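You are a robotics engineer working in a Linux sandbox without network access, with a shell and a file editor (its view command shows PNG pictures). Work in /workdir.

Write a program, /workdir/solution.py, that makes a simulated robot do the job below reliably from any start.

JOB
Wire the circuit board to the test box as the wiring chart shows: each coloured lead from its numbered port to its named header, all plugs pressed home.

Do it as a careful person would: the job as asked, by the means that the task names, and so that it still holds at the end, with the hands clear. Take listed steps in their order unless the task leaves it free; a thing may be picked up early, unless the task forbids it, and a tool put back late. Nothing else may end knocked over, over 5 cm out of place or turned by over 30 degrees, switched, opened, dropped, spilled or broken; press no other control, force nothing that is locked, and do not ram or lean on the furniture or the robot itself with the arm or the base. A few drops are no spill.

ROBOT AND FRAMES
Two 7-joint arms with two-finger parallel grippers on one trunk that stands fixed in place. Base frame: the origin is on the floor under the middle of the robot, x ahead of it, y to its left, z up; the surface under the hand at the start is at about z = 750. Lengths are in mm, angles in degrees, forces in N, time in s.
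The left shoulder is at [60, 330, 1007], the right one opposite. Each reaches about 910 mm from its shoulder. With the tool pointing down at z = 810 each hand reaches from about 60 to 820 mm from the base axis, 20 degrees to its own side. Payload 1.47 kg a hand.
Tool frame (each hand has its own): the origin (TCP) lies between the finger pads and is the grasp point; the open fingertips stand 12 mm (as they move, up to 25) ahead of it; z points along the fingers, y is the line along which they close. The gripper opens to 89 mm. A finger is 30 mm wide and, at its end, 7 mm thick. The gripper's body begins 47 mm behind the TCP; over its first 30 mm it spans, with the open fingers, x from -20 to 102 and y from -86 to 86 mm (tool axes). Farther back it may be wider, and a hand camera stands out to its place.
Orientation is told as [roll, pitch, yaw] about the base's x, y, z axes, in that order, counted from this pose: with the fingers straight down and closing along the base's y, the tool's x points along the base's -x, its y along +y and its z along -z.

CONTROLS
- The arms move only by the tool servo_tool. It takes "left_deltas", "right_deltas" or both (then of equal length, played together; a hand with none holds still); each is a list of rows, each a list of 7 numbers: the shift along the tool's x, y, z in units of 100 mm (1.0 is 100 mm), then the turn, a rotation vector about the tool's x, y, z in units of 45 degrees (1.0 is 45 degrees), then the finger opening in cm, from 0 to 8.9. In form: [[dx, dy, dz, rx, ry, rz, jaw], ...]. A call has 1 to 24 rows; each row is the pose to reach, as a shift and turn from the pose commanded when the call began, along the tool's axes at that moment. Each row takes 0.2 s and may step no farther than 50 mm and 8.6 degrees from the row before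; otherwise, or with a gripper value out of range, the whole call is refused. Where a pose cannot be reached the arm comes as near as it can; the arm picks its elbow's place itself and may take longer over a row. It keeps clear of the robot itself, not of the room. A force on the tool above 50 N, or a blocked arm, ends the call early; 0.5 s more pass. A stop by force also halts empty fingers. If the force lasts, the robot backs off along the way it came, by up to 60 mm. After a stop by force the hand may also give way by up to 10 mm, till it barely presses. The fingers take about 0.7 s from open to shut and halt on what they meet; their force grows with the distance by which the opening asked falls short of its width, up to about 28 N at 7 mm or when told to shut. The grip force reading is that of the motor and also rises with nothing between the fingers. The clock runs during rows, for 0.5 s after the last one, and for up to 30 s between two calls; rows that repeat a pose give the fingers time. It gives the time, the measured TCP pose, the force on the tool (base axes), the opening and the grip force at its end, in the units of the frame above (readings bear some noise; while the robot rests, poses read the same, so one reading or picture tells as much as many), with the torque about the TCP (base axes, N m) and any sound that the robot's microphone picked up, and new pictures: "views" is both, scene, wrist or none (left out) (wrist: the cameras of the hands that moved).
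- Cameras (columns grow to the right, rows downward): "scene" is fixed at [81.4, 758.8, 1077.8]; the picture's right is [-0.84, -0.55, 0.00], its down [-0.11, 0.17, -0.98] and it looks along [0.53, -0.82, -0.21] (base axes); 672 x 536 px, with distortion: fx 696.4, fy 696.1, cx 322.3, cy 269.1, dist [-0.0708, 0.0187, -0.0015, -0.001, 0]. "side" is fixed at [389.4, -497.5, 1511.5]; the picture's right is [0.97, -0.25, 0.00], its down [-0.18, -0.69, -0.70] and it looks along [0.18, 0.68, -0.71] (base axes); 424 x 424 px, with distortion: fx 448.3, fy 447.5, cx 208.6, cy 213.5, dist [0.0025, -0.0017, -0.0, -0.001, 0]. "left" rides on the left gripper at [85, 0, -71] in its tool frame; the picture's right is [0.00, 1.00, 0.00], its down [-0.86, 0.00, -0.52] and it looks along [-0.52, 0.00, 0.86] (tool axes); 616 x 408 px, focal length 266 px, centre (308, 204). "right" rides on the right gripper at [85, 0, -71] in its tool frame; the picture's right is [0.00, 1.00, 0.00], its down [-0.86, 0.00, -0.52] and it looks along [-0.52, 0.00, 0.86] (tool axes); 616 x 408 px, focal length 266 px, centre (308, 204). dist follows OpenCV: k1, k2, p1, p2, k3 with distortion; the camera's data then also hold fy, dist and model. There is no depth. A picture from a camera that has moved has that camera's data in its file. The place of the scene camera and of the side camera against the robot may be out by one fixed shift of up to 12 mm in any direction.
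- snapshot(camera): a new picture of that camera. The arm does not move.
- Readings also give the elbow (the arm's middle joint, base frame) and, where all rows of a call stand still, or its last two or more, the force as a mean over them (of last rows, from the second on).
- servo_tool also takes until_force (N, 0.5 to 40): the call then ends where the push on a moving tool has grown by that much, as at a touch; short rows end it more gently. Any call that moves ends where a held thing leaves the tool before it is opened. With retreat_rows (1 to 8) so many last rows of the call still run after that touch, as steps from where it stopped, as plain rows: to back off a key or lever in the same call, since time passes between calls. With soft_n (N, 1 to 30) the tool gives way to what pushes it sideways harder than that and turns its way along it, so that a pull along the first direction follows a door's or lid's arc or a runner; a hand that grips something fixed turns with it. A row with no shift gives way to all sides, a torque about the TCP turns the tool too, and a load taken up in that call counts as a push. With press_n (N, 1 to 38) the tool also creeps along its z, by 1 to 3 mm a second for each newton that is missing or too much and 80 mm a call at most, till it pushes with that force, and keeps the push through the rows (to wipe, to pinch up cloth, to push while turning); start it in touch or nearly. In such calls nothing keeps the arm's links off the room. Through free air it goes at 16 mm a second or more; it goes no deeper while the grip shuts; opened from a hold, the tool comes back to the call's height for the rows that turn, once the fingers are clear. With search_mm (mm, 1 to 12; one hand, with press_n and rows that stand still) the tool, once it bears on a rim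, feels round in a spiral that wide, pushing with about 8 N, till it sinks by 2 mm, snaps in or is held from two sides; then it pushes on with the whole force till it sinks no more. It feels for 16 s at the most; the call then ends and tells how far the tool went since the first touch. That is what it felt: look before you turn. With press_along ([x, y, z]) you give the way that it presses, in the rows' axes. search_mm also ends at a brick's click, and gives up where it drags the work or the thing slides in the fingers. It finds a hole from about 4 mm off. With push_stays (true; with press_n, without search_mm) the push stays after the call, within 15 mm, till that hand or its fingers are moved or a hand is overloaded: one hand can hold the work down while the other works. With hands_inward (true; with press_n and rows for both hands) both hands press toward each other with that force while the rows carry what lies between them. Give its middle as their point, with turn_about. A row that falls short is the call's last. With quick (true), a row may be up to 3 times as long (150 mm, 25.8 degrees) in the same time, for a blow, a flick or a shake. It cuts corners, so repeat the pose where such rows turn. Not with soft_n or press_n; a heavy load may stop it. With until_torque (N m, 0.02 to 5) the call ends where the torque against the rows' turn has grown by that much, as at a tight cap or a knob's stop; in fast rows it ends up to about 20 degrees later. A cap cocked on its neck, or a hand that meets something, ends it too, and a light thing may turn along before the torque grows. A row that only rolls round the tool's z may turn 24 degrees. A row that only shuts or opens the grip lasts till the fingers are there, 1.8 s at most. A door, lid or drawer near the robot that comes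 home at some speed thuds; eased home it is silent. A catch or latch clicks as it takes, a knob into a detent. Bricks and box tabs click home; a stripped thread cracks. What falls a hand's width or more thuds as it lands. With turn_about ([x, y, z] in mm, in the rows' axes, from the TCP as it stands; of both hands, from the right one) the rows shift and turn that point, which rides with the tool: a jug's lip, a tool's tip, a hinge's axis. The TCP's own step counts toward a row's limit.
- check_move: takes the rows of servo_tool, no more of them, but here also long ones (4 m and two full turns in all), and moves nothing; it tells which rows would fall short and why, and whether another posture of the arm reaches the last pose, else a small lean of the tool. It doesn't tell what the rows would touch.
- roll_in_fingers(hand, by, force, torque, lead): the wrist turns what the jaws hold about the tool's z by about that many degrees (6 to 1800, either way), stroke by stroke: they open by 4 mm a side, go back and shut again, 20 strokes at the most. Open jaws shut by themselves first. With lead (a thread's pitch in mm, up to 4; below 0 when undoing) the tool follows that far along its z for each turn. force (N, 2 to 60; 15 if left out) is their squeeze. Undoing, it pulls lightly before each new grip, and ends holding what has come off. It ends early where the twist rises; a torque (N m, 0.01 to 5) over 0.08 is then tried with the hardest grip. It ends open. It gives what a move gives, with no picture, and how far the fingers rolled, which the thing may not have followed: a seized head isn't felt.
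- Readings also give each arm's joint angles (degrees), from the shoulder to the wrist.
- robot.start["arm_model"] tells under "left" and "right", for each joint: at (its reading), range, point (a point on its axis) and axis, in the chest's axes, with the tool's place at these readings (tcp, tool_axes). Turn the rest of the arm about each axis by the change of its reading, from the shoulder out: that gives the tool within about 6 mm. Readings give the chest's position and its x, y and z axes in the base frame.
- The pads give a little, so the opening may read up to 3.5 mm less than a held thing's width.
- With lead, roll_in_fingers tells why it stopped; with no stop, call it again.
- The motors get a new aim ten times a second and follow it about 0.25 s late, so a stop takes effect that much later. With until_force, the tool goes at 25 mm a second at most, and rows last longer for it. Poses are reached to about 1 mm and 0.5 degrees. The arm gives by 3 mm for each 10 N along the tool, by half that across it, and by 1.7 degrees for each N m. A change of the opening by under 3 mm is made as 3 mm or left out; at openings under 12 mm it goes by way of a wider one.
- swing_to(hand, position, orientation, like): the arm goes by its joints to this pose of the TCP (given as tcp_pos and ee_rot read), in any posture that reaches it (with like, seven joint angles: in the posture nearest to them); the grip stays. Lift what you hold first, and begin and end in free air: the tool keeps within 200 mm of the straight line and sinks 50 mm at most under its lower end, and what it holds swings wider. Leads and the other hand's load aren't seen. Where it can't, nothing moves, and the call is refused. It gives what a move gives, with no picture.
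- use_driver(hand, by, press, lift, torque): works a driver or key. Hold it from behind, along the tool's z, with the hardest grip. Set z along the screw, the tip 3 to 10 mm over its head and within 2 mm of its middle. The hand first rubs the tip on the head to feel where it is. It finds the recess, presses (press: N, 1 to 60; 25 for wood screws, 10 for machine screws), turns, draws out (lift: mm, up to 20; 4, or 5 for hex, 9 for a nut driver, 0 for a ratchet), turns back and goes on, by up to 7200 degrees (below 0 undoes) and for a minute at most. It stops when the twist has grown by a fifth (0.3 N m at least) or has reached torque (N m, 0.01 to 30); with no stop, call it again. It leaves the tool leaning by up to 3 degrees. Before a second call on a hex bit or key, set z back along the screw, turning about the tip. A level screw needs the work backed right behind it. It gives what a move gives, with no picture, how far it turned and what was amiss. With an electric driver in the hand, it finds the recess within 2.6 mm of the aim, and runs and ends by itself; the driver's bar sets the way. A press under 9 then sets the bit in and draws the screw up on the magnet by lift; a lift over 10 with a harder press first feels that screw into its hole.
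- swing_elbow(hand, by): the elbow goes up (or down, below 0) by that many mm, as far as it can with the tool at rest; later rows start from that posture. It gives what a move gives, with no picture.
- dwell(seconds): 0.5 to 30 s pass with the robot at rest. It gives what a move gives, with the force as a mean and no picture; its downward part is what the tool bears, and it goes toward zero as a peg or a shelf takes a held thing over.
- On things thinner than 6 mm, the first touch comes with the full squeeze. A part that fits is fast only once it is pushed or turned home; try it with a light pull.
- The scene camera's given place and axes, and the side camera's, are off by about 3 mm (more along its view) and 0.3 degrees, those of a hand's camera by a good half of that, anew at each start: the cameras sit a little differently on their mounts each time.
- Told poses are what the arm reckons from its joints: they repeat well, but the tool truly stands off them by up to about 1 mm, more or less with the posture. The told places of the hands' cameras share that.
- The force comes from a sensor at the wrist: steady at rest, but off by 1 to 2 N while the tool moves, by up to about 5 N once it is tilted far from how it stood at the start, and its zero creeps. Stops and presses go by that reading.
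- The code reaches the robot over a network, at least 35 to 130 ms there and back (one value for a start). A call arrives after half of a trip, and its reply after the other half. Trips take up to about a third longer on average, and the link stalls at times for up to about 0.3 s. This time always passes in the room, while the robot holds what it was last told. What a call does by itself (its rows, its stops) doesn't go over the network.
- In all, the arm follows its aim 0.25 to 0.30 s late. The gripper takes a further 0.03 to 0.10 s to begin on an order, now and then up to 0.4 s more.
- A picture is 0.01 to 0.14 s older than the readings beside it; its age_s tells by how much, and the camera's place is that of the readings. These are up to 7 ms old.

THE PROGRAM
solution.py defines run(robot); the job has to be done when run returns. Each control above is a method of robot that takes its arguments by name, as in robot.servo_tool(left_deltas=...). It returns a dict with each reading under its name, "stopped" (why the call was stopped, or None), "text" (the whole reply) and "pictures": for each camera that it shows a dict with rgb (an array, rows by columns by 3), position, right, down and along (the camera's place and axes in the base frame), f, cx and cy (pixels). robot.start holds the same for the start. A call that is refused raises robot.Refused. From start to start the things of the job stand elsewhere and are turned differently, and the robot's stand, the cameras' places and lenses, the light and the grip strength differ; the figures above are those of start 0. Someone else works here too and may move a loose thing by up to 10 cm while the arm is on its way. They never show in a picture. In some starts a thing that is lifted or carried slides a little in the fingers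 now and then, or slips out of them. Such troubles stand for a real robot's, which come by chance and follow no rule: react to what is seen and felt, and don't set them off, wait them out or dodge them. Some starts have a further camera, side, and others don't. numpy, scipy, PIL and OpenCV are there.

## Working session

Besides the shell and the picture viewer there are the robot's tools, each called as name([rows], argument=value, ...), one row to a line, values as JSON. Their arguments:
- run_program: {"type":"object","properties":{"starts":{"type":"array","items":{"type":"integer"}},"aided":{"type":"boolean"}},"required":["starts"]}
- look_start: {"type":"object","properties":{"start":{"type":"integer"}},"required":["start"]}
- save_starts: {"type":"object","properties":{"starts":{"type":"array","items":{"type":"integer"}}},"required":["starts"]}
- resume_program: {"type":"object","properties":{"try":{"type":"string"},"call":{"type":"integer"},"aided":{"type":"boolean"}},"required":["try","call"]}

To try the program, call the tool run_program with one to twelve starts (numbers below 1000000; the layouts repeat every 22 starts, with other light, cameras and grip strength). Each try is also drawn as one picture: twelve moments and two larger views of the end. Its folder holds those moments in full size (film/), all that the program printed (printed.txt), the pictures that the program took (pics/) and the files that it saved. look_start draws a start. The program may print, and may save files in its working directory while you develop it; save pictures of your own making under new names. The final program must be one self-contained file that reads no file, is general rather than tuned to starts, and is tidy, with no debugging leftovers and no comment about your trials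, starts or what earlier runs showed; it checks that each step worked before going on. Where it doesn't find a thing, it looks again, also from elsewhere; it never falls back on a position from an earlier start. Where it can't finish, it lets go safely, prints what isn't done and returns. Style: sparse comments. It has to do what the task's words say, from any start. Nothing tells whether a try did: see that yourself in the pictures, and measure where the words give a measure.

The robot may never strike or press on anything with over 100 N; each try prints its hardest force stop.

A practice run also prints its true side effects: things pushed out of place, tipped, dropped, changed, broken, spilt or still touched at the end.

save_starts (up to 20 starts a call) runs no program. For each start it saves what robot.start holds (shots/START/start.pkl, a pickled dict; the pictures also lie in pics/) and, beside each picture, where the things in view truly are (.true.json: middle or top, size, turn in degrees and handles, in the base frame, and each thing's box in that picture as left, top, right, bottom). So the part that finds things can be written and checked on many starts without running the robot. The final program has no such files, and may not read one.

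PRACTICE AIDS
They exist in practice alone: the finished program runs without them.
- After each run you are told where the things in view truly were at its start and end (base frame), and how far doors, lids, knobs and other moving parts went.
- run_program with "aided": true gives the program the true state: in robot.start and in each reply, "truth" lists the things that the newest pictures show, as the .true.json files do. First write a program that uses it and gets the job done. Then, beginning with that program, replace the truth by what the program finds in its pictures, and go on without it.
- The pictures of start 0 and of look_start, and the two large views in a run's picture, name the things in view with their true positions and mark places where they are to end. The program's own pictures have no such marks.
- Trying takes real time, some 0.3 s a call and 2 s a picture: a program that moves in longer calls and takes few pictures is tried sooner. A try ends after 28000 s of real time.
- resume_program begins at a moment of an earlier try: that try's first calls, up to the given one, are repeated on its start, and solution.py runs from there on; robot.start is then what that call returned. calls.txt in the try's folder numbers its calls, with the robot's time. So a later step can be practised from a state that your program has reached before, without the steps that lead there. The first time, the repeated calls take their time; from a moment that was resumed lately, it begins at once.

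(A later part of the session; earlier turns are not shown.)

```bash
cd /workdir && cat src/f_plan.py | head -340
```

```text
TIP, PAD = 24.9, 15.0
HALF_TURN = np.diag([-1.0, -1.0, 1.0])
CORD_LENGTH, CORD_REACH = 340.0, 275.0
PAD_OUTLINE = np.array([[x, 0, z] for x in np.arange(-PAD, PAD + 1, 2) for z in (TIP, TIP - 60)]
                       + [[x, 0, TIP - back] for x in (-PAD, PAD) for back in np.arange(2, 60, 2)])


class Grips:
    """Poses of the shut tool in a plug's frame, with the pad area on the body and the length left free at each end."""

    def __init__(self, colour, pos, axes):
        self.colour, self.pos, self.axes = colour, np.reshape(pos, (-1, 3)), np.reshape(axes, (-1, 3, 3))
        wide = np.abs(self.axes[:, 1, 1]) > 0.707
        self.width = np.where(wide, WIDTH[colour], THICK)
        side, half = np.where(wide[:, None], EX, EY), np.where(wide, THICK, WIDTH[colour])[:, None] / 2
        batches = [[a[k:k + 300] for a in (self.pos, self.axes, side, half)] for k in range(0, len(self), 300)]
        self.area, self.rear, self.front = np.concatenate([self.contact(*batch) for batch in batches], 1)

    @staticmethod
    def contact(pos, axes, side, half):
        u, v = (a.ravel() for a in np.meshgrid(np.linspace(-1, 1, 13)[1::2], np.linspace(-1, 1, 23)[1::2]))
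        local = (side[:, None] * (half * u)[..., None] + UP * BODY * v[:, None] - pos[:, None]) @ axes
        covered = ramp((PAD - np.abs(local[..., 0])) / 2 + 0.5) * ramp((TIP - local[..., 2]) / 2 + 0.5)
        outline = carried(PAD_OUTLINE, (pos, axes))
        near = np.abs((outline * side[:, None]).sum(-1)) < half + 8
        return (covered.mean(1) * 4 * half[:, 0] * BODY, np.where(near, outline[..., 2], 99).min(1) + BODY,
                BODY - np.where(near, outline[..., 2], -99).max(1))

    @property
    def pose(self):
        return self.pos, self.axes

    def __len__(self):
        return len(self.pos)

    def __getitem__(self, index):
        part = copy.copy(self)
        index = np.atleast_1d(index)
        for name in ('pos', 'axes', 'width', 'area', 'rear', 'front'):
            setattr(part, name, getattr(self, name)[index])
        return part

    def both_ways(self):
        """Each grip twice, the second time with the camera on the other side."""
        part = self[np.repeat(np.arange(len(self)), 2)]
        part.axes[1::2] = part.axes[1::2] @ HALF_TURN
        return part

    def single(self):
        return self.pos[0], self.axes[0]

    def angle(self):
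        return between(self.axes[:, :, 2], UP)


@functools.cache
def grip_table(colour, axis):
    """All useful grips that close along this axis of a plug, and the number of each one's direction."""
    y = np.eye(3)[axis]
    direction, shift, depth = (a.ravel() for a in np.meshgrid(np.arange(36), np.arange(-24, 25, 2),
                                                              np.arange(-6, 12.1, 1.5)))
    axes = spin(y * np.radians(direction * 10)[:, None]) @ frame(y, UP)
    pos = axes[:, :, 0] * shift[:, None] + axes[:, :, 2] * (depth - TIP)[:, None]
    grips = Grips(colour, pos, axes)
    return grips[grips.area >= 45], direction[grips.area >= 45]


@functools.cache
def finger_cloud(width, opening):
    """The space that the fingertips sweep while they close."""
    ys = np.linspace(width / 2 + 1, opening / 2 + 7, 4)
    end = [[x, y, TIP] for x in np.linspace(-PAD, PAD, 7) for y in ys]
    sides = [[x, y, TIP - back] for x in (-PAD, 0, PAD) for y in ys[[0, -1]] for back in (5, 10, 17, 26, 36)]
    backing = [[x, ys[-1] + 6, TIP - back] for x in (-8, 8) for back in (10, 20, 32)]
    points = np.array(end + sides + backing)
    return np.concatenate([points, points * [1, -1, 1]])


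@functools.cache
def hand_cloud(opening):
    points = np.concatenate([skin(box, 16) for box in gripper_boxes(opening)[4:]])
    return points[points[:, 2] > -200]


def finger_cost(terrain, pose, width, opening):
    room = terrain.room(carried(finger_cloud(width, opening), pose), (1, 2, 3))
    return np.where(room[:, 0] < 0.9, np.inf, (room[:, 1:] < 0.9) @ [1.0, 0.5] + ramp(1.8 - room[:, 0]) * 0.4)


def cords_within(cords, pose, opening):
    """How many cord points the hand behind the pads would have to push aside."""
    boxes = gripper_boxes(opening)[4:]
    boxes = np.array([[boxes[:4, 0].min(0), boxes[:4, 1].max(0)], *boxes[4:8]]) + [[-4], [4]]
    local = carried(cords[::2], inverse(pose))[..., None, :]
    return ((local > boxes[:, 0]) & (local < boxes[:, 1])).all(-1).any(-1).sum(-1) * 2


def hand_cost(terrain, cords, pose, opening):
    room = terrain.room(carried(hand_cloud(opening), pose), (4,))[:, 0]
    return np.where(room < 5, np.inf, ramp((20 - room) / 15) + np.sqrt(cords_within(cords, pose, opening)) * 0.15)


def tangle_cost(cords, foreign, plug, pose, width, opening):
    """The cost of cords under the fingers, between pad and plug, or caught between the fingers."""
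    local = carried(cords, inverse(pose))
    x, y, z = np.abs(local[..., 0]), np.abs(local[..., 1]), local[..., 2]
    swept = ramp((PAD + 2.8 - x) / 2) * ramp((TIP + 2.6 - z) / 2.5) * (z > -45)
    under = ramp((y - opening / 2 + 2.2) / 1.5) * ramp((opening / 2 + 9.5 - y) / 2)
    beside = ramp((y - width / 2 + 1.5) / 1.5) * ramp((opening / 2 + 0.5 - y) / 1.5)
    touching = ramp((12 - plug.distance(cords)) / 5)
    topples = ~foreign * ramp((TIP + 4 - z) / 10) * ramp(plug.axes[2, 2] ** 2 * 2 - 0.6)
    cost = swept * (under * (0.15 + 0.25 * touching + 0.7 * topples) + beside * (0.1 + 0.9 * touching)
                    + (y < width / 2) * foreign * 0.25)
    pinched = np.minimum((swept * beside * touching * ~foreign).sum(-1), 3)
    return (cost * foreign).sum(-1) + 2 * np.sqrt(1 + (cost * ~foreign).sum(-1)) - 2 + pinched


def least_of_each(cost, groups):
    order = np.argsort(cost)
    order = order[np.isfinite(cost[order])]
    return order[np.unique(groups[order], return_index=True)[1]]


def trace(cord, start):
    """Per cord point: how far along from start it lies, how much of that is unseen, and its direction (or zero)."""
    points = np.concatenate([[start], cord])
    gaps = norm(points[:, None] - points)
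    before = csgraph.dijkstra(gaps ** 2, indices=0, return_predecessors=True)[1]
    steps = np.zeros_like(gaps)
    steps[before[1:], np.arange(1, len(points))] = gaps[before[1:], np.arange(1, len(points))]
    along = csgraph.dijkstra(steps, indices=0)[1:] * 0.92
    unseen = csgraph.dijkstra(np.maximum(steps - 12, steps / 1000), indices=0)[1:]
    tangents = np.zeros_like(cord)
    for k, near in enumerate(gaps[1:, 1:] < 10):
        if near.sum() >= 4:
            centred = cord[near] - cord[near].mean(0)
            spread, axes = np.linalg.eigh(centred.T @ centred)
            if spread[2] > 4 * spread[1]:
                tangents[k] = axes[:, 2] * (1 if centred @ axes[:, 2] @ along[near] > 0 else -1)
    return along, unseen, tangents


def open_ground():
    """Places on the bench, each with a cost for what rises round it and for nearness to the table's edge."""
    places = lattice([[-75, -315, 0], [150, 315, 0]], 15)[::2]
    around = GROUND.at(places[:, None] + lattice([[-48, -48, 0], [48, 48, 0]], 8)[::2], 3)
    places[:, 2] = GROUND.at(places, 3)
    rough = np.sqrt(np.abs(around - places[:, 2:]).mean(1))
    edge = ramp((-45 - places[:, 0]) / 45) + ramp((places[:, 0] - 110) / 60) + ramp((np.abs(places[:, 1]) - 285) / 50)
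    return places, rough * 1.5 + edge


def level_rolls(plug):
    """Per closing axis: no roll, and the roll by which closing fingers would turn a plug that lies on its edge."""
    a, b, c = plug.axes[2]
    rolls = np.degrees(np.arctan([-a / (b + 1e-9), b / (a + 1e-9)]))
    on_edge = [(axis, roll) for axis, roll in enumerate(rolls) if 14 < abs(roll) < 50 and abs(c) < 0.7]
    return [(0, 0.0), (1, 0.0)] + on_edge


OPEN_GROUND = open_ground()
APPROACHES = [(0, 0)] + [(25, yaw) for yaw in range(0, 360, 60)] + [(45, yaw) for yaw in (135, 180, 225)]


@dataclass
class Seat:
    cost: float
    plug: Plug = None


@dataclass
class Pick:
    cost: float
    hand: str
    plug: Plug
    grip: Grips
    opening: float
    way: str
    roll: float

    def pose_at(self, pos, axes):
        return chain((pos, axes @ turn(UP, self.roll)), self.grip.single())

    @property
    def pose(self):
        return self.pose_at(*self.plug.pose)


@dataclass
class Tug:
    cost: float
    hand: str
    plug: Plug
    grip: Grips
    pose: tuple


@dataclass
class Firming:
    cost: float
    hand: str
    plug: Plug
    pose: tuple


@dataclass
class Handover:
    cost: float
    grip: Grips
    plug: tuple
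    entry: np.ndarray


class Planner:
    """Chooses grips, handovers and sockets for one scene."""
    TAKE_OPENING, CORD_OPENING, FIRM_OPENING = 50, 18, 22

    def __init__(self, rig, scene, setbacks):
        self.rig, self.scene, self.setbacks = rig, scene, setbacks
        self.sites, self.ready, self.lifted = {}, {}, set()

    def free_sockets(self, colour):
        taken = [plug.socket for plug in self.scene.lead(colour)]
        return [socket for socket in (PINS[colour], PORTS[colour]) if socket not in taken]

    def partner(self, plug):
        return next((other for other in self.scene.lead(plug.colour) if other is not plug), None)

    def anchor(self, plug):
        """Where the plug's cord leads."""
        other = self.partner(plug)
        return other.along(-BODY - RELIEF) if other else np.array([100.0, 0, 40])

    def is_tied(self, plug):
        other = self.partner(plug)
        return bool(other and other.socket)

    def is_spread(self, plug):
        other = self.partner(plug)
        return bool(other and norm(other.pos - LANES[plug.colour]) < 70)

    def wants_spreading(self, plug):
        return not (self.is_tied(plug) or self.is_spread(plug) or plug.colour in self.lifted)

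    def spreading(self, hand, plug, hang):
        """Stops that lift a loose lead clear of the others and trail its far end down into its lane; or none."""
        lane, here = LANES[plug.colour] * [1, 1, 0], self.rig.pose(hand)
        if not self.wants_spreading(plug) or SIDE[hand] * lane[1] < 0:
            return []
        inward = unit(PINS[plug.colour].mouth * [1, 1, 0] - lane)
        places = [lane + inward * short + UP * height for short, height in ((35, 395), (35, 300), (160, 165))]
        R = np.array([turn(UP, bearing) @ turn(EY, -lean) @ tool_pose(yaw) for yaw in range(0, 360, 30)
                      for lean, bearing in [(0, 0), *itertools.product((25, 50), (-50, 0, 50))]])
        cost = (between(R[:, :, 2], -UP) / 50) ** 2 + norm(rotvec(R @ here[1].T)) * 0.4 + 0.6 * (R @ hang) @ inward
        cost += np.max([self.rig.reach_cost(hand, np.tile(p, (len(R), 1)), R) for p in places], 0)
        middle = np.concatenate([[here[0]], self.scene.cords[plug.colour]]).mean(0)
        for share in (0, 0.25, 0.5, 0.75):
            first = np.r_[(middle + (places[0] - middle) * share)[:2], places[0][2]]
            total = cost + self.rig.reach_cost(hand, np.tile(first, (len(R), 1)), R)
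            if total.min() < 8:
                return [(p, R[total.argmin()]) for p in (first, *places)]
        return []

    def note_spread(self, plug):
        """Put the lead's far end into its lane in the scene."""
        colour, other = plug.colour, self.partner(plug)
        outward = (LANES[colour] - PINS[colour].mouth) * [1, 1, 0]
        self.scene.plugs = [p for p in self.scene.plugs if p is not other]
        self.scene.plugs.append(Plug(colour, LANES[colour], frame(np.cross(UP, outward), outward)))
        self.scene.cords[colour] = np.linspace(LANES[colour], PINS[colour].mouth + UP * 70, 60)
        self.sites, self.ready = {}, {}

    def site(self, socket, plug):
        """The terrain and cords round a socket once this plug is lifted, and the cost of what lies on it."""
        if self.sites.get(socket, [None])[0] is not plug:
            terrain = self.scene.terrain(socket.mouth, plug)
            cords, colours = self.scene.cords_near(socket.mouth, 220)
            cords = cords[colours != socket.colour]
            target = seated_plug(socket)
            local = (cords - socket.mouth) @ target.axes
            over = (np.abs(local[:, :2]) < body_half(socket.colour)[:2] + 1.5).all(1) & (local[:, 2] < 2)
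            cost = min(5, (over * np.where(local[:, 2] > -14, 1.0, 0.15)).sum() * 0.9)
            if terrain.at(carried(skin(plug_boxes(socket.colour)[0], 3), target.pose), 1).max() > socket.mouth[2] + 1:
                cost = np.inf
            self.sites = {s: site for s, site in self.sites.items() if site[0] is plug}
            self.sites[socket] = plug, terrain, cords, cost + 7 * (socket.is_port and not self.is_tied(plug))
        return self.sites[socket][1:]

    def seat_cost(self, hand, plug, grips, target, hang, least_area=70):
        """Per grip, the cost of bringing the plug to the target; hang is where the cord leaves the hand (tool axes)."""
        terrain, cords, cost = self.site(target.socket, plug)
        cost = cost + slip_cost(grips.area) + (grips.angle() / 30) ** 2
        cost[(grips.area < least_area) | (grips.angle() > 62)] = np.inf
        p, R = chain(target.pose, grips.pose)
        for width in np.unique(grips.width):
            ok = np.isfinite(cost) & (grips.width == width)
            if ok.any():
                cost[ok] += finger_cost(terrain, (p[ok], R[ok]), width, width + 7)
                cost[ok] += hand_cost(terrain, cords, (p[ok], R[ok]), width + 7)
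        ok = np.isfinite(cost)
        if ok.any():
            cost[ok] += np.maximum(*(self.rig.reach_cost(hand, p[ok] + UP * lift, R[ok]) for lift in (0, 70)))
        onward = ((self.anchor(plug) if self.is_tied(plug) else LANES[plug.colour]) - target.pos) * [1, 1, 0]
        taut = 0.4 + self.is_tied(plug) * ramp((norm(onward) - 170) / 60)
        return cost + taut * (1 - (R @ np.broadcast_to(hang, p.shape)[..., None])[..., 0] @ unit(onward))

    def seats(self, hand, plug, grips, hang):
        """The best way to seat the plug from each grip."""
        best = [Seat(np.inf) for _ in range(len(grips))]
        for socket, side in itertools.product(self.free_sockets(plug.colour), (1, -1)):
            target = seated_plug(socket, side)
            cost = self.seat_cost(hand, plug, grips, target, hang)
            best = [Seat(c, target) if c < seat.cost else seat for c, seat in zip(cost, best)]
        return best

    def hang(self, plug, R):
        """The side on which the cord will leave a hand that takes the plug where it lies."""
        cord = self.scene.cords[plug.colour] - plug.along(-BODY - RELIEF)
        return unit(cord[norm(cord) < 55].sum(0) @ R * [1, 1, 0]) * EX

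    def readiness(self, hand, plug):
        """The cost of seating this plug from the best grip that a handover can give."""
        if (hand, plug) not in self.ready:
            axes = spin(EY * np.radians(np.arange(-30, 31, 10))[:, None])
            grips = Grips(plug.colour, -axes[:, :, 2] * TIP, axes)
            self.ready[hand, plug] = min(seat.cost for seat in self.seats(hand, plug, grips, -EX))
        return self.ready[hand, plug]

    def afterwards(self, plug):
        """The cost of seating this plug once it lies in the open."""
        if self.is_tied(plug):
            hand = HANDS[int(LANES[plug.colour, 1] < 0)]
            return min(self.readiness(OTHER[hand], plug) + 2.5, self.readiness(hand, plug) + 6, 14)
        return min(*(self.readiness(hand, plug) + 2.5 for hand in HANDS), 14)

    def grasps(self, plug):
        """Per direction and kind, the grip that takes the plug best where it lies; with openings, rolls and costs."""
        terrain = self.scene.terrain(plug.pos, plug)
        cords, colours = self.scene.cords_near(plug.pos, 60)
        found = []
```

```bash
cd /workdir && cat src/f_plan.py | tail -n +341
```

```text
        for axis, roll in level_rolls(plug):
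            grips, direction = grip_table(plug.colour, axis)
            p, R = chain((plug.pos, plug.axes @ turn(UP, roll)), grips.pose)
            width = grips.width[0]
            ends = carried(np.array([[x, y * width, TIP] for x in (-PAD, 0, PAD) for y in (-0.75, 0.75)]), (p, R))
            ok = (between(R[:, :, 2], -UP) < 56) & (terrain.room(ends, (0,))[:, 0] > 0.9)
            if not ok.any():
                continue
            grips, direction, pose = grips[ok], direction[ok], (p[ok], R[ok])
            openings = round(2 * np.abs(turn(UP, roll)[:, axis]) @ body_half(plug.colour)) + np.array([5, 8, 13])
            costs = np.array([finger_cost(terrain, pose, width, opening) + tight
                              + tangle_cost(cords, colours != plug.colour, plug, pose, width, opening)
                              for opening, tight in zip(openings, (1.2, 0.3, 0))])
            cost = costs.min(0) + (between(pose[1][:, :, 2], -UP) / 35) ** 2 + ramp((105 - grips.area) / 60) ** 2 * 2.5
            cost += (1 + abs(roll) / 30) * (roll != 0)
            kinds = slip_cost(grips.area) + ramp(6 - grips.front), spare_cost(grips.rear), spare_cost(grips.front + 2)
            chosen = np.unique(np.concatenate([least_of_each(cost + kind, direction) for kind in kinds]))
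            found += [(grips[k], openings[costs[:, k].argmin()], roll, cost[k]) for k in chosen]
        if not found:
            return None
        grips = Grips(plug.colour, [row[0].pos for row in found], [row[0].axes for row in found]).both_ways()
        openings, rolls, cost = np.repeat([row[1:] for row in found], 2, 0).T
        p, R = chain((plug.pos, plug.axes @ spin(UP * np.radians(rolls)[:, None])), grips.pose)
        cords = self.scene.cords_near(plug.pos, 220)[0]
        for opening in np.unique(openings):
            ok = openings == opening
            cost[ok] += hand_cost(terrain, cords, (p[ok], R[ok]), opening)
        ok = np.isfinite(cost)
        return (grips[ok], (p[ok], R[ok]), openings[ok], rolls[ok], cost[ok]) if ok.any() else None

    def ways(self, hand, plug, grips, hang):
        """Per way of going on from these grips, its costs."""
        unspread = 3.0 * (self.wants_spreading(plug) and SIDE[hand] * LANES[plug.colour, 1] < 0)
        return {'direct': np.array([seat.cost for seat in self.seats(hand, plug, grips, hang)]) + unspread,
                'pass': self.readiness(OTHER[hand], plug) + 1.2 + spare_cost(grips.rear)
                + 1.5 * (grips.axes[:, 2, 0] < -0.3) + (grips.width == THICK),
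                'pass twice': self.readiness(hand, plug) + 4.5 + spare_cost(grips.front + 2),
                'shift': np.full(len(grips), 6 + self.afterwards(plug))}

    def reach_cost(self, hand, p, R):
        return np.maximum(*(self.rig.reach_cost(hand, p - R[:, :, 2] * back, R) for back in (0, 70)))

    def picks(self, plug):
        """Ways to pick this plug, each with the cost of getting it seated."""
        found = self.grasps(plug)
        if not found:
            return []
        grips, (p, R), openings, rolls, cost = found
        cost = cost + ramp((plug.doubt - 0.75) * 5) * 2 + ramp((0.7 - plug.fit) * 4) * 2
        cost += self.setbacks.cost(Pick, plug, p, R)
        picks = []
        for hand in HANDS:
            reach = self.reach_cost(hand, p, R)
            for way, onward in self.ways(hand, plug, grips, self.hang(plug, R)).items():
                total = cost + reach + onward
                k = total.argmin()
                if np.isfinite(total[k]):
                    picks.append(Pick(total[k], hand, plug, grips[k], openings[k], way, rolls[k]))
        return sorted(picks, key=lambda pick: pick.cost)

    def tugs(self, colour, plug):
        """Ways to draw a plug that is out of reach, or out of sight (None), into the open by its cord."""
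        cord = self.scene.cords[colour]
        if len(cord) < 5:
            return []
        known = plug or next(iter(self.scene.lead(colour)), None)
        start = known.along(-BODY - RELIEF) if known else cord[norm(cord - cord.mean(0)).argmax()]
        along, unseen, tangents = trace(cord, start)
        left, tangents = (along, -tangents) if plug else (np.maximum(CORD_LENGTH - along, 30), tangents)
        own = np.where((norm(tangents) > 0) & (along > 12), np.abs(left - 30) / 35 + unseen / 15, np.inf)
        rows = []
        for k, (tilt, yaw), depth in itertools.product(np.argsort(own)[:40], APPROACHES, (0.4, 4, 9)):
            z = turn(UP, yaw) @ turn(EY, tilt) @ -UP
            if np.isfinite(own[k]) and abs(z @ tangents[k]) < 0.8:
                R = frame(np.cross(z, tangents[k]), z)
                rows += [(k, cord[k] + z * (depth - TIP), R @ flip, own[k] + (tilt / 35) ** 2 + 0.15 * (9 - depth))
                         for flip in (np.eye(3), HALF_TURN)]
        if not rows:
            return []
        spots, p, R, cost = (np.array(column) for column in zip(*rows))
        terrain = Terrain(self.scene.plugs, p.mean(0), 330)
        cords, colours = self.scene.cords_near(p.mean(0), 300)
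        cost += finger_cost(terrain, (p, R), 2 * CORD, self.CORD_OPENING)
        order = np.argsort(cost)[:min(240, np.isfinite(cost).sum())]
        if not len(order):
            return []
        spots, p, R, cost = spots[order], p[order], R[order], cost[order]
        local = carried(cords, inverse((p, R)))
        inside = ramp((TIP + 1 - local[..., 2]) / 4) * (np.abs(local[..., 0]) < PAD) * (local[..., 2] > -40)
        held = (inside * (np.abs(local[..., 1]) < 5) * (colours == colour)).sum(1)
        caught = (inside * (np.abs(local[..., 1]) < self.CORD_OPENING / 2 + 8) * (colours != colour)).sum(1)
        cost += 3 * ramp(1 - held / 5) + np.minimum(caught, 6) * 0.7
        cost += hand_cost(terrain, cords, (p, R), self.CORD_OPENING)
        target = plug or Plug(colour, cord[along.argmax()], np.eye(3))
        cost += self.setbacks.cost(Tug, target, p, R) + self.afterwards(target) + (4.0 if plug else 8.0)
        picks = []
        for hand in HANDS:
            total = cost + self.reach_cost(hand, p, R)
            k = total.argmin()
            if np.isfinite(total[k]):
                tangent = tangents[spots[k]]
                end = cord[spots[k]] + tangent * (min(left[spots[k]], 70) + BODY + RELIEF), frame(R[k][:, 1], tangent)
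                grip = Grips(colour, *chain(inverse(end), (p[k], R[k])))
                picks.append(Tug(total[k], hand, target, grip, (p[k], R[k])))
        return picks

    def best(self):
        """The most promising next step, or None."""
        options = []
        for colour in range(6):
            lead = self.scene.lead(colour)
            for plug in lead:
                if not plug.socket:
                    picks = self.picks(plug)
                    options += picks
                    if not picks or picks[0].cost > self.afterwards(plug) + 5:
                        options += self.tugs(colour, plug)
            if len(lead) < 2:
                options += self.tugs(colour, None)
        self.options = options  # dev
        return min(options, key=self.urgency, default=None)

    def urgency(self, option):
        """First ends go before second ones; of these, the shut-in ones and those by the box go first."""
        if not self.is_tied(option.plug):
            return option.cost
        shut_in = ramp((170 - abs(option.plug.pos[1])) / 60)
        return option.cost + 15 - LANES[option.plug.colour, 0] / 80 - 8 * shut_in

    def firming(self, plug):
        """How to press on a seated plug's back with the fingers on either side of its cord, or None."""
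        leans = list(itertools.product(range(0, 360, 15), (0, -18, 18, -33, 33)))
        R = np.array([tool_pose(yaw) @ turn(EY, lean) for yaw, lean in leans])
        edge = -np.sign(R[:, 2, 0].round(2))[:, None] * (PAD - 1) * R[:, :, 0]
        p = plug.along(-BODY) - R[:, :, 2] * TIP - edge
        terrain, (cords, colours) = self.scene.terrain(plug.pos, plug), self.scene.cords_near(plug.pos, 220)
        cost = (finger_cost(terrain, (p, R), 8, self.FIRM_OPENING)
                + hand_cost(terrain, cords, (p, R), self.FIRM_OPENING)
                + tangle_cost(cords, colours != plug.colour, plug, (p, R), 8, self.FIRM_OPENING)
                + (np.array(leans)[:, 1] / 30) ** 2 + 0.6 * (1 - np.abs(R[:, :, 1] @ plug.axes[:, 1])))
        cost += self.setbacks.cost(Firming, plug, p, R)
        costs = np.array([cost + self.reach_cost(hand, p, R) for hand in HANDS])
        h, k = np.unravel_index(costs.argmin(), costs.shape)
        return Firming(costs[h, k], HANDS[h], plug, (p[k], R[k])) if np.isfinite(costs[h, k]) else None

    def laying(self, hand, plug, grip):
        """The tool pose that lays a held plug on free ground, its nose away from its cord's other end."""
        anchor, here = self.anchor(plug), self.rig.pose(hand)
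        places, cost = OPEN_GROUND
        others = [cord for c, cord in enumerate(self.scene.cords) if c != plug.colour]
        others += [other.solid()[::150] for other in self.scene.plugs if other is not plug]
        crowd = cKDTree(np.concatenate(others)[:, :2]).query_ball_point(places[:, :2], 45, return_length=True)
        stretch = norm(places - anchor)
        cost = (cost + np.sqrt(crowd) * 0.7 + norm(places - here[0]) / 200
                + ramp((60 - norm(places - plug.pos)) / 20) * 3
                + np.maximum(stretch - 255, 0) / (10 if self.is_tied(plug) else 60) + np.maximum(170 - stretch, 0) / 60
                + ramp(norm(places - LANES[plug.colour]) / 150) * 2 * self.is_tied(plug))
        R = np.array([tool_pose(yaw) @ turn(EY, pitch) for yaw in range(0, 360, 20) for pitch in (-40, -20, 0, 20, 40)])
        offset, axes = chain((np.zeros(3), R), inverse(grip.single()))
        hull = carried(np.concatenate([corners(box) for box in plug_boxes(plug.colour)]), (offset, axes))
        fingers = carried(finger_cloud(grip.width[0], grip.width[0] + 14), (np.zeros(3), R))
        lowest = np.concatenate([hull, fingers], 1)[..., 2].min(1)
        turn_cost = (axes[:, 2, 2] ** 2 * 2 + (between(R[:, :, 2], -UP) / 50) ** 2 + norm(rotvec(R @ here[1].T)) * 0.4)
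        best, least = None, np.inf
        for k in np.argsort(cost)[:200:4]:
            if cost[k] < least:
                p = places[k] - offset * [1, 1, 0]
                p[:, 2] = np.maximum(places[k, 2], GROUND.at(p, 4)) + 4 - lowest
                total = cost[k] + turn_cost + 1 - axes[:, :2, 2] @ unit((places[k] - anchor)[:2])
                total += hand_cost(GROUND, np.zeros((0, 3)), (p, R), 40) + self.rig.reach_cost(hand, p, R)
                if total.min() < least:
                    best, least = (p[total.argmin()], R[total.argmin()]), total.min()
        return best

    def takes(self, held, to_seat):
        """Grips that the other hand can take beside the one held, each with an offset to come in from and a cost."""
        fingers = np.concatenate([skin(box, 3) for box in gripper_boxes(held.width[0])[:2]])
        giver = [carried(cloud, held.single()) for cloud in (fingers, hand_cloud(held.width[0]))]
        pads = giver[0][norm(giver[0]) < 42]
        found = []
        for axis in (0, 1):
            grips, direction = grip_table(held.colour, axis)
            wanted = grips.angle() < 42 if to_seat else (grips.angle() > 85) & (grips.rear > 11)
            ok = wanted & (between(grips.axes[:, :, 2], held.axes[0, :, 2]) > 55) & (grips.area > 60)
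            ok &= np.abs((grips.pos * grips.axes[:, :, 0]).sum(1)) < (9 if to_seat else 25)
            grips, direction = grips[ok], direction[ok]
            if not len(grips):
                continue
            swept = np.array([[[-PAD, grips.width[0] / 2, -40], [PAD, self.TAKE_OPENING / 2 + 7, TIP]]])
            gap = np.full(len(grips), np.inf)
            for some in np.array_split(pads, 12):
                local = carried(some, inverse(grips.pose))
                local[..., 1] = np.abs(local[..., 1])
                gap = np.minimum(gap, box_distance(local, swept)[..., 0].min(1))
            tight = np.where(gap < 1.5, np.inf, ramp(2.6 - gap))
            cost = tight - grips.area / 60
            cost += np.abs((grips.pos * grips.axes[:, :, 0]).sum(1)) / 30 if to_seat else spare_cost(grips.rear)
            for k in least_of_each(cost, direction):
                for grip in (grips[k].both_ways()[way] for way in (0, 1)):
                    entries = [entry for entry in ([30, 0, -3], [-30, 0, -3], [0, 0, -30])
                               if self.passes(giver, grip.single(), np.array(entry))]
                    found += [(grip, np.array(entry, float), tight[k]) for entry in entries]
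        return found

    def passes(self, giver, pose, entry):
        boxes = gripper_boxes(self.TAKE_OPENING)
        for offset in (entry * 0, entry * 0.3, entry * 0.6, entry, entry - UP * 35):
            back = inverse(shifted(pose, offset))
            if box_distance(carried(giver[0][::3], back), boxes[:2]).min() < 0.5:
                return False
            if box_distance(carried(giver[1], back), boxes).min() < 8:
                return False
        return True

    def handover(self, hand, plug, held, to_seat):
        """Where and how the other hand takes the plug over."""
        taker = OTHER[hand]
        takes = self.takes(held, to_seat)
        if not takes:
            return None
        grips, entries, cost = zip(*takes)
        grips = Grips(plug.colour, [grip.pos for grip in grips], [grip.axes for grip in grips])
        entries = np.array(entries)
        cost = np.array(cost) + (entries[:, 0] == 0) * 1.5 + (entries[:, 0] < 0) * 0.8
        goal = self.rig.pose(hand)[0]
        if to_seat:
            seats = self.seats(taker, plug, grips, -EX * np.sign(entries[:, :1]))
            cost += [seat.cost for seat in seats]
            goal = (seats[cost.argmin()].plug or plug).pos
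        else:
            cost += ramp((105 - grips.area) / 60) ** 2 * 2.5 + spare_cost(grips.rear)
        options = [self.meeting(hand, plug, held, grips[k], entries[k], goal, cost[k])
                   for k in np.argsort(cost)[:4] if cost[k] < cost.min() + 3]
        return min(filter(None, options), key=lambda option: option.cost, default=None)

    def meeting(self, hand, plug, held, grip, entry, goal, cost):
        """The plug's pose in the air that suits both arms and lets the cord hang clear of the taking fingers."""
        anchor, here = self.anchor(plug), self.rig.pose(hand)[0]
        places = lattice([[-100, -250, 150], [150, 250, 250]], 50)
        cords = np.concatenate([np.zeros((1, 3))] + [c for k, c in enumerate(self.scene.cords) if k != plug.colour])
        crowd = cKDTree(cords).query_ball_point(places, 75, return_length=True)
        fixed = self.is_tied(plug)
        stretch = norm(places - anchor)
        place_cost = ((norm(places - here) + norm(places - goal)) / 300 + np.sqrt(crowd) * 0.3
                      + np.maximum(stretch - 200, 0) / (20 if fixed or self.is_spread(plug) else 80)
                      + ramp(-places[:, 0] / 100) * 0.6)
        place_cost[(stretch > 265) & fixed] = np.inf
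        across = unit(grip.axes[0, :, 2] - held.axes[0, :, 2]) * SIDE[hand]
        local = frame(np.cross(across, held.axes[0, :, 2] + held.axes[0, :, 0] * 0.01), across)
        heading = -math.degrees(self.rig.calibration.state[15])
        turns = np.array([turn(UP, heading + yaw) @ turn(EX, tilt) @ turn(EY, roll) @ frame(EX, EY) @ local.T
                          for yaw in range(-75, 76, 15) for tilt in (-20, 0, 20) for roll in range(0, 360, 30)])
        tools = {hand: turns @ held.axes[0], OTHER[hand]: turns @ grip.axes[0]}
        tilts = np.array([between(R[:, :, 2], -UP) for R in tools.values()])
        turn_cost = np.where(tilts.max(0) > 100, np.inf, ((tilts / 60) ** 2).sum(0))
        turn_cost += ((turns @ across) @ self.rig.calibration.axes()[0]) ** 2
        turn_cost += norm(rotvec(tools[hand] @ self.rig.pose(hand)[1].T)) * 0.15
        best = None
        for count, k in enumerate(np.argsort(place_cost)[:120]):
            if not np.isfinite(place_cost[k]) or (best and (count > 12 or cost + place_cost[k] + 1 > best.cost)):
                break
            hang = (0.7 * unit(anchor - places[k]) - UP) @ tools[OTHER[hand]]
            total = cost + place_cost[k] + turn_cost + 1.5 * (1 + unit(hang[:, :2]) @ unit(entry[:2]))
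            some = np.argsort(total)[:40]
            total = total[some]
            for h, g in ((hand, held), (OTHER[hand], grip)):
                pose = chain((places[k], turns[some]), g.single())
                total += self.rig.reach_cost(h, *pose)
                total += np.where(GROUND.room(carried(hand_cloud(30), pose), (4,))[:, 0] < 40, np.inf, 0)
            if total.min() < (best.cost if best else np.inf):
                best = Handover(total.min(), grip, (places[k], turns[some[total.argmin()]]), entry)
        return best


def slip_cost(area):
    """The cost of pressing a plug home with only this much pad on it."""
    return ramp((125 - area) / 45) ** 2 * 2.5 + ramp((230 - area) / 130) * 0.8


def spare_cost(length):
    """The cost of leaving only this much of the body to the other hand."""
    return np.where(length < 10, np.inf, np.maximum(13.5 - length, 0) ** 2 * 0.25)


class Setbacks:
    """Steps that have seated nothing, so that others are preferred."""

    def __init__(self):
        self.steps = []

    def forget(self, colour):
        self.steps = [step for step in self.steps if step.plug.colour != colour]

    def like(self, kind, plug):
        return [step for step in self.steps if isinstance(step, kind) and step.plug.colour == plug.colour]

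    def tries(self, plug):
        return len(self.like(Pick, plug))

    def cost(self, kind, plug, p, R):
        cost = np.zeros(len(p))
        for step in self.like(kind, plug):
            same = norm(step.plug.pos - plug.pos) < 12
            alike = (norm(p - step.pose[0]) < 9) & (np.abs(R[:, :, 1] @ step.pose[1][:, 1]) > 0.9)
            cost += 0.8 + same * 1.2 + 2.5 * alike
        return cost
```

```bash
cd /workdir && cat src/a_core.py
```

```text
"""Wire the board to the test box: find each loose plug, pick it, hand it over if it lies flat, press it home."""
import contextlib
import copy
import functools
import itertools
import math
from dataclasses import dataclass

import cv2
import numpy as np
from scipy.sparse import csgraph, csr_matrix
from scipy.spatial import cKDTree
from scipy.spatial.transform import Rotation

cv2.setNumThreads(1)

HANDS = ('left', 'right')
OTHER = {'left': 'right', 'right': 'left'}
SIDE = {'left': 1, 'right': -1}
EX, EY, UP = np.eye(3)
DOWN_POSE = np.diag([-1.0, 1.0, -1.0])
CAM_POS = np.array([85.0, 0.0, -71.0])
CAM_AXES = np.array([[0, -0.8562, -0.5167], [1, 0, 0], [0, -0.5167, 0.8562]])  # dev
TABLE_Z = 750.0

# The wiring chart: port 1 to 6, in this order.
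CHART = (('blue', 'FAN'), ('red', 'POWER'), ('green', 'USB'),
         ('white', 'SERIAL'), ('yellow', 'CPU'), ('orange', 'PANEL'))
COLOURS = tuple(colour for colour, _ in CHART)
WHITE = COLOURS.index('white')
WIDTH = (16.0, 24.0, 16.0, 16.0, 24.0, 16.0)

# A plug's own axes: x through its thickness, y along its width, z towards the nose; origin mid-body.
THICK, BODY, NOSE, RELIEF, CORD = 12.0, 11.0, 8.0, 7.0, 1.6

# The fixture's own frame: origin on the table under the board's middle, x towards the test box.
HEADERS = {'FAN': (12, 78, 0), 'POWER': (57, -45, 1), 'USB': (-56, -5, 1),
           'SERIAL': (-56, 55, 1), 'CPU': (57, 40, 1), 'PANEL': (-33, -75, 0)}
TABLE_EDGE, CHART_FOOT, CHART_LEAN = -142.0, 226.0, 0.45
# Where a lead's second plug waits on the open table, its cord running straight out from the header.
WAITING = {'SERIAL': (10, 285), 'FAN': (70, 285), 'CPU': (135, 275),
           'USB': (-5, -270), 'PANEL': (60, -285), 'POWER': (130, -285)}
LANES = np.array([[*WAITING[name], 6.0] for _, name in CHART])


@dataclass(eq=False)
class Socket:
    name: str
    colour: int
    mouth: np.ndarray
    wide: np.ndarray
    is_port: bool

    def box(self):
        half = np.where(self.wide[:2] > 0, WIDTH[self.colour] / 2 - 0.7, 5.3)
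        return [*(self.mouth[:2] - half), self.mouth[2] - 11, *(self.mouth[:2] + half), self.mouth[2]]


PORTS = [Socket(f'port {c + 1}', c, np.array([164.0, 105 - 42 * c, 56]), EY, True) for c in range(6)]
PINS = [Socket(name, c, np.array([*HEADERS[name][:2], 26.6]), np.eye(3)[HEADERS[name][2]], False)
        for c, (_, name) in enumerate(CHART)]
SOCKETS = PORTS + PINS


def fixture_parts():
    parts = [('plate', [-100, -185, 0, 200, 185, 8]), ('board', [-75, -95, 14, 75, 95, 15.6]),
             ('box', [111.5, -134, 8, 190.5, 134, 45.5]), ('sink', [-26, -35, 15.6, 20, 11, 33]),
             ('label', [-71, -70, 15.6, -56, -35, 15.7])]
    parts += [('port' if s.is_port else 'header', s.box()) for s in SOCKETS]
    for x, y in itertools.product((-48, -12, 28, 64, 104, 140), (155, -155)):
        half = 13.8 if x < 0 else 9.8
        parts.append(('holder', [x - 7.8, y - half, 8, x + 7.8, y + half, 21]))
    parts += [('can', [-26.3, 25.7, 15.6, -1.7, 32.3, 27]), ('can', [-12.3, -59.3, 15.6, 21.3, -52.7, 27])]
    return [kind for kind, _ in parts], np.array([box for _, box in parts], float).reshape(-1, 2, 3)


PART_KINDS, PART_BOXES = fixture_parts()
CORNERS = np.array(list(itertools.product((0, 1), repeat=3)))


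def unit(v):
    v = np.asarray(v, float)
    return v / (np.linalg.norm(v, axis=-1, keepdims=True) + 1e-12)


def norm(v):
    return np.linalg.norm(v, axis=-1)


def spin(rotvec):
    return Rotation.from_rotvec(rotvec).as_matrix()


def turn(axis, degrees):
    return spin(unit(axis) * math.radians(degrees))


def rotvec(R):
    return Rotation.from_matrix(R).as_rotvec()


def between(a, b):
    return np.degrees(np.arccos(np.clip((unit(a) * unit(b)).sum(-1), -1, 1)))


def swing(a, b):
    """The least rotation that takes direction a to direction b."""
    return spin(unit(np.cross(a, b)) * np.radians(between(a, b))[..., None])


def frame(y, z):
    z = unit(z)
    x = unit(np.cross(y, z))
    return np.stack(np.broadcast_arrays(x, np.cross(z, x), z), -1)


def skew(v):
    return np.cross(np.eye(3), np.asarray(v, float)[..., None, :])


def chain(a, b):
    """Pose b, given in the frame of pose a, in the frame that a is given in."""
    return a[0] + (a[1] @ b[0][..., None])[..., 0], a[1] @ b[1]


def inverse(pose):
    back = np.swapaxes(pose[1], -1, -2)
    return -(back @ pose[0][..., None])[..., 0], back


def carried(points, pose):
    return points @ np.swapaxes(pose[1], -1, -2) + pose[0][..., None, :]


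def shifted(pose, offset):
    return pose[0] + pose[1] @ np.asarray(offset, float), pose[1]


def ramp(value):
    return np.clip(value, 0, 1)


def corners(box):
    return np.take_along_axis(np.asarray(box, float), CORNERS, 0)


def tool_pose(yaw, pitch=0.0):
    return turn(UP, yaw) @ turn(EY, pitch) @ DOWN_POSE


def fingertip(opening):
    return math.sqrt(55 ** 2 - (opening / 2 - 8.935) ** 2) - 30.04


def gripper_boxes(opening):
    """Pads, backings, knuckles and links of both fingers, then body, cable box, camera, bracket and wrist."""
    tip, w = fingertip(opening), opening / 2
    finger = [(15, w, w + 7, tip - 38, tip), (8, w + 7, w + 13, tip - 45, tip - 10),
              (12, w + 1, w + 22, tip - 58, tip - 38), (12, 12, max(58, w + 42), -62, tip - 58)]
    boxes = [[-x, min(s * y0, s * y1), z0, x, max(s * y0, s * y1), z1]
             for x, y0, y1, z0, z1 in finger for s in (1, -1)]
    boxes += [[-30, -50, -150, 30, 50, -47], [-55, -17, -125, -30, 17, -80], [70, -16, -100, 106, 16, -60],
              [30, -8, -125, 75, 8, -85], [-45, -45, -260, 45, 45, -150]]
    return np.array(boxes, float).reshape(-1, 2, 3)


def box_distance(points, boxes):
    """Signed distance from each point to each box (last axis)."""
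    gap = np.abs(points[..., None, :] - boxes.mean(1)) - (boxes[:, 1] - boxes[:, 0]) / 2
    return norm(np.maximum(gap, 0)) + np.minimum(gap.max(-1), 0)


def sample(image, uv):
    shape = uv.shape[:-1]
    flat = uv.reshape(-1, 2).astype(np.float32)
    count = len(flat)
    flat = np.concatenate([flat, np.zeros((1024 - count % 1024, 2), np.float32)]).reshape(-1, 1024, 2)
    out = cv2.remap(image, flat, None, cv2.INTER_LINEAR, borderMode=cv2.BORDER_REPLICATE)
    return out.reshape(-1, *image.shape[2:])[:count].reshape(*shape, *image.shape[2:])
```

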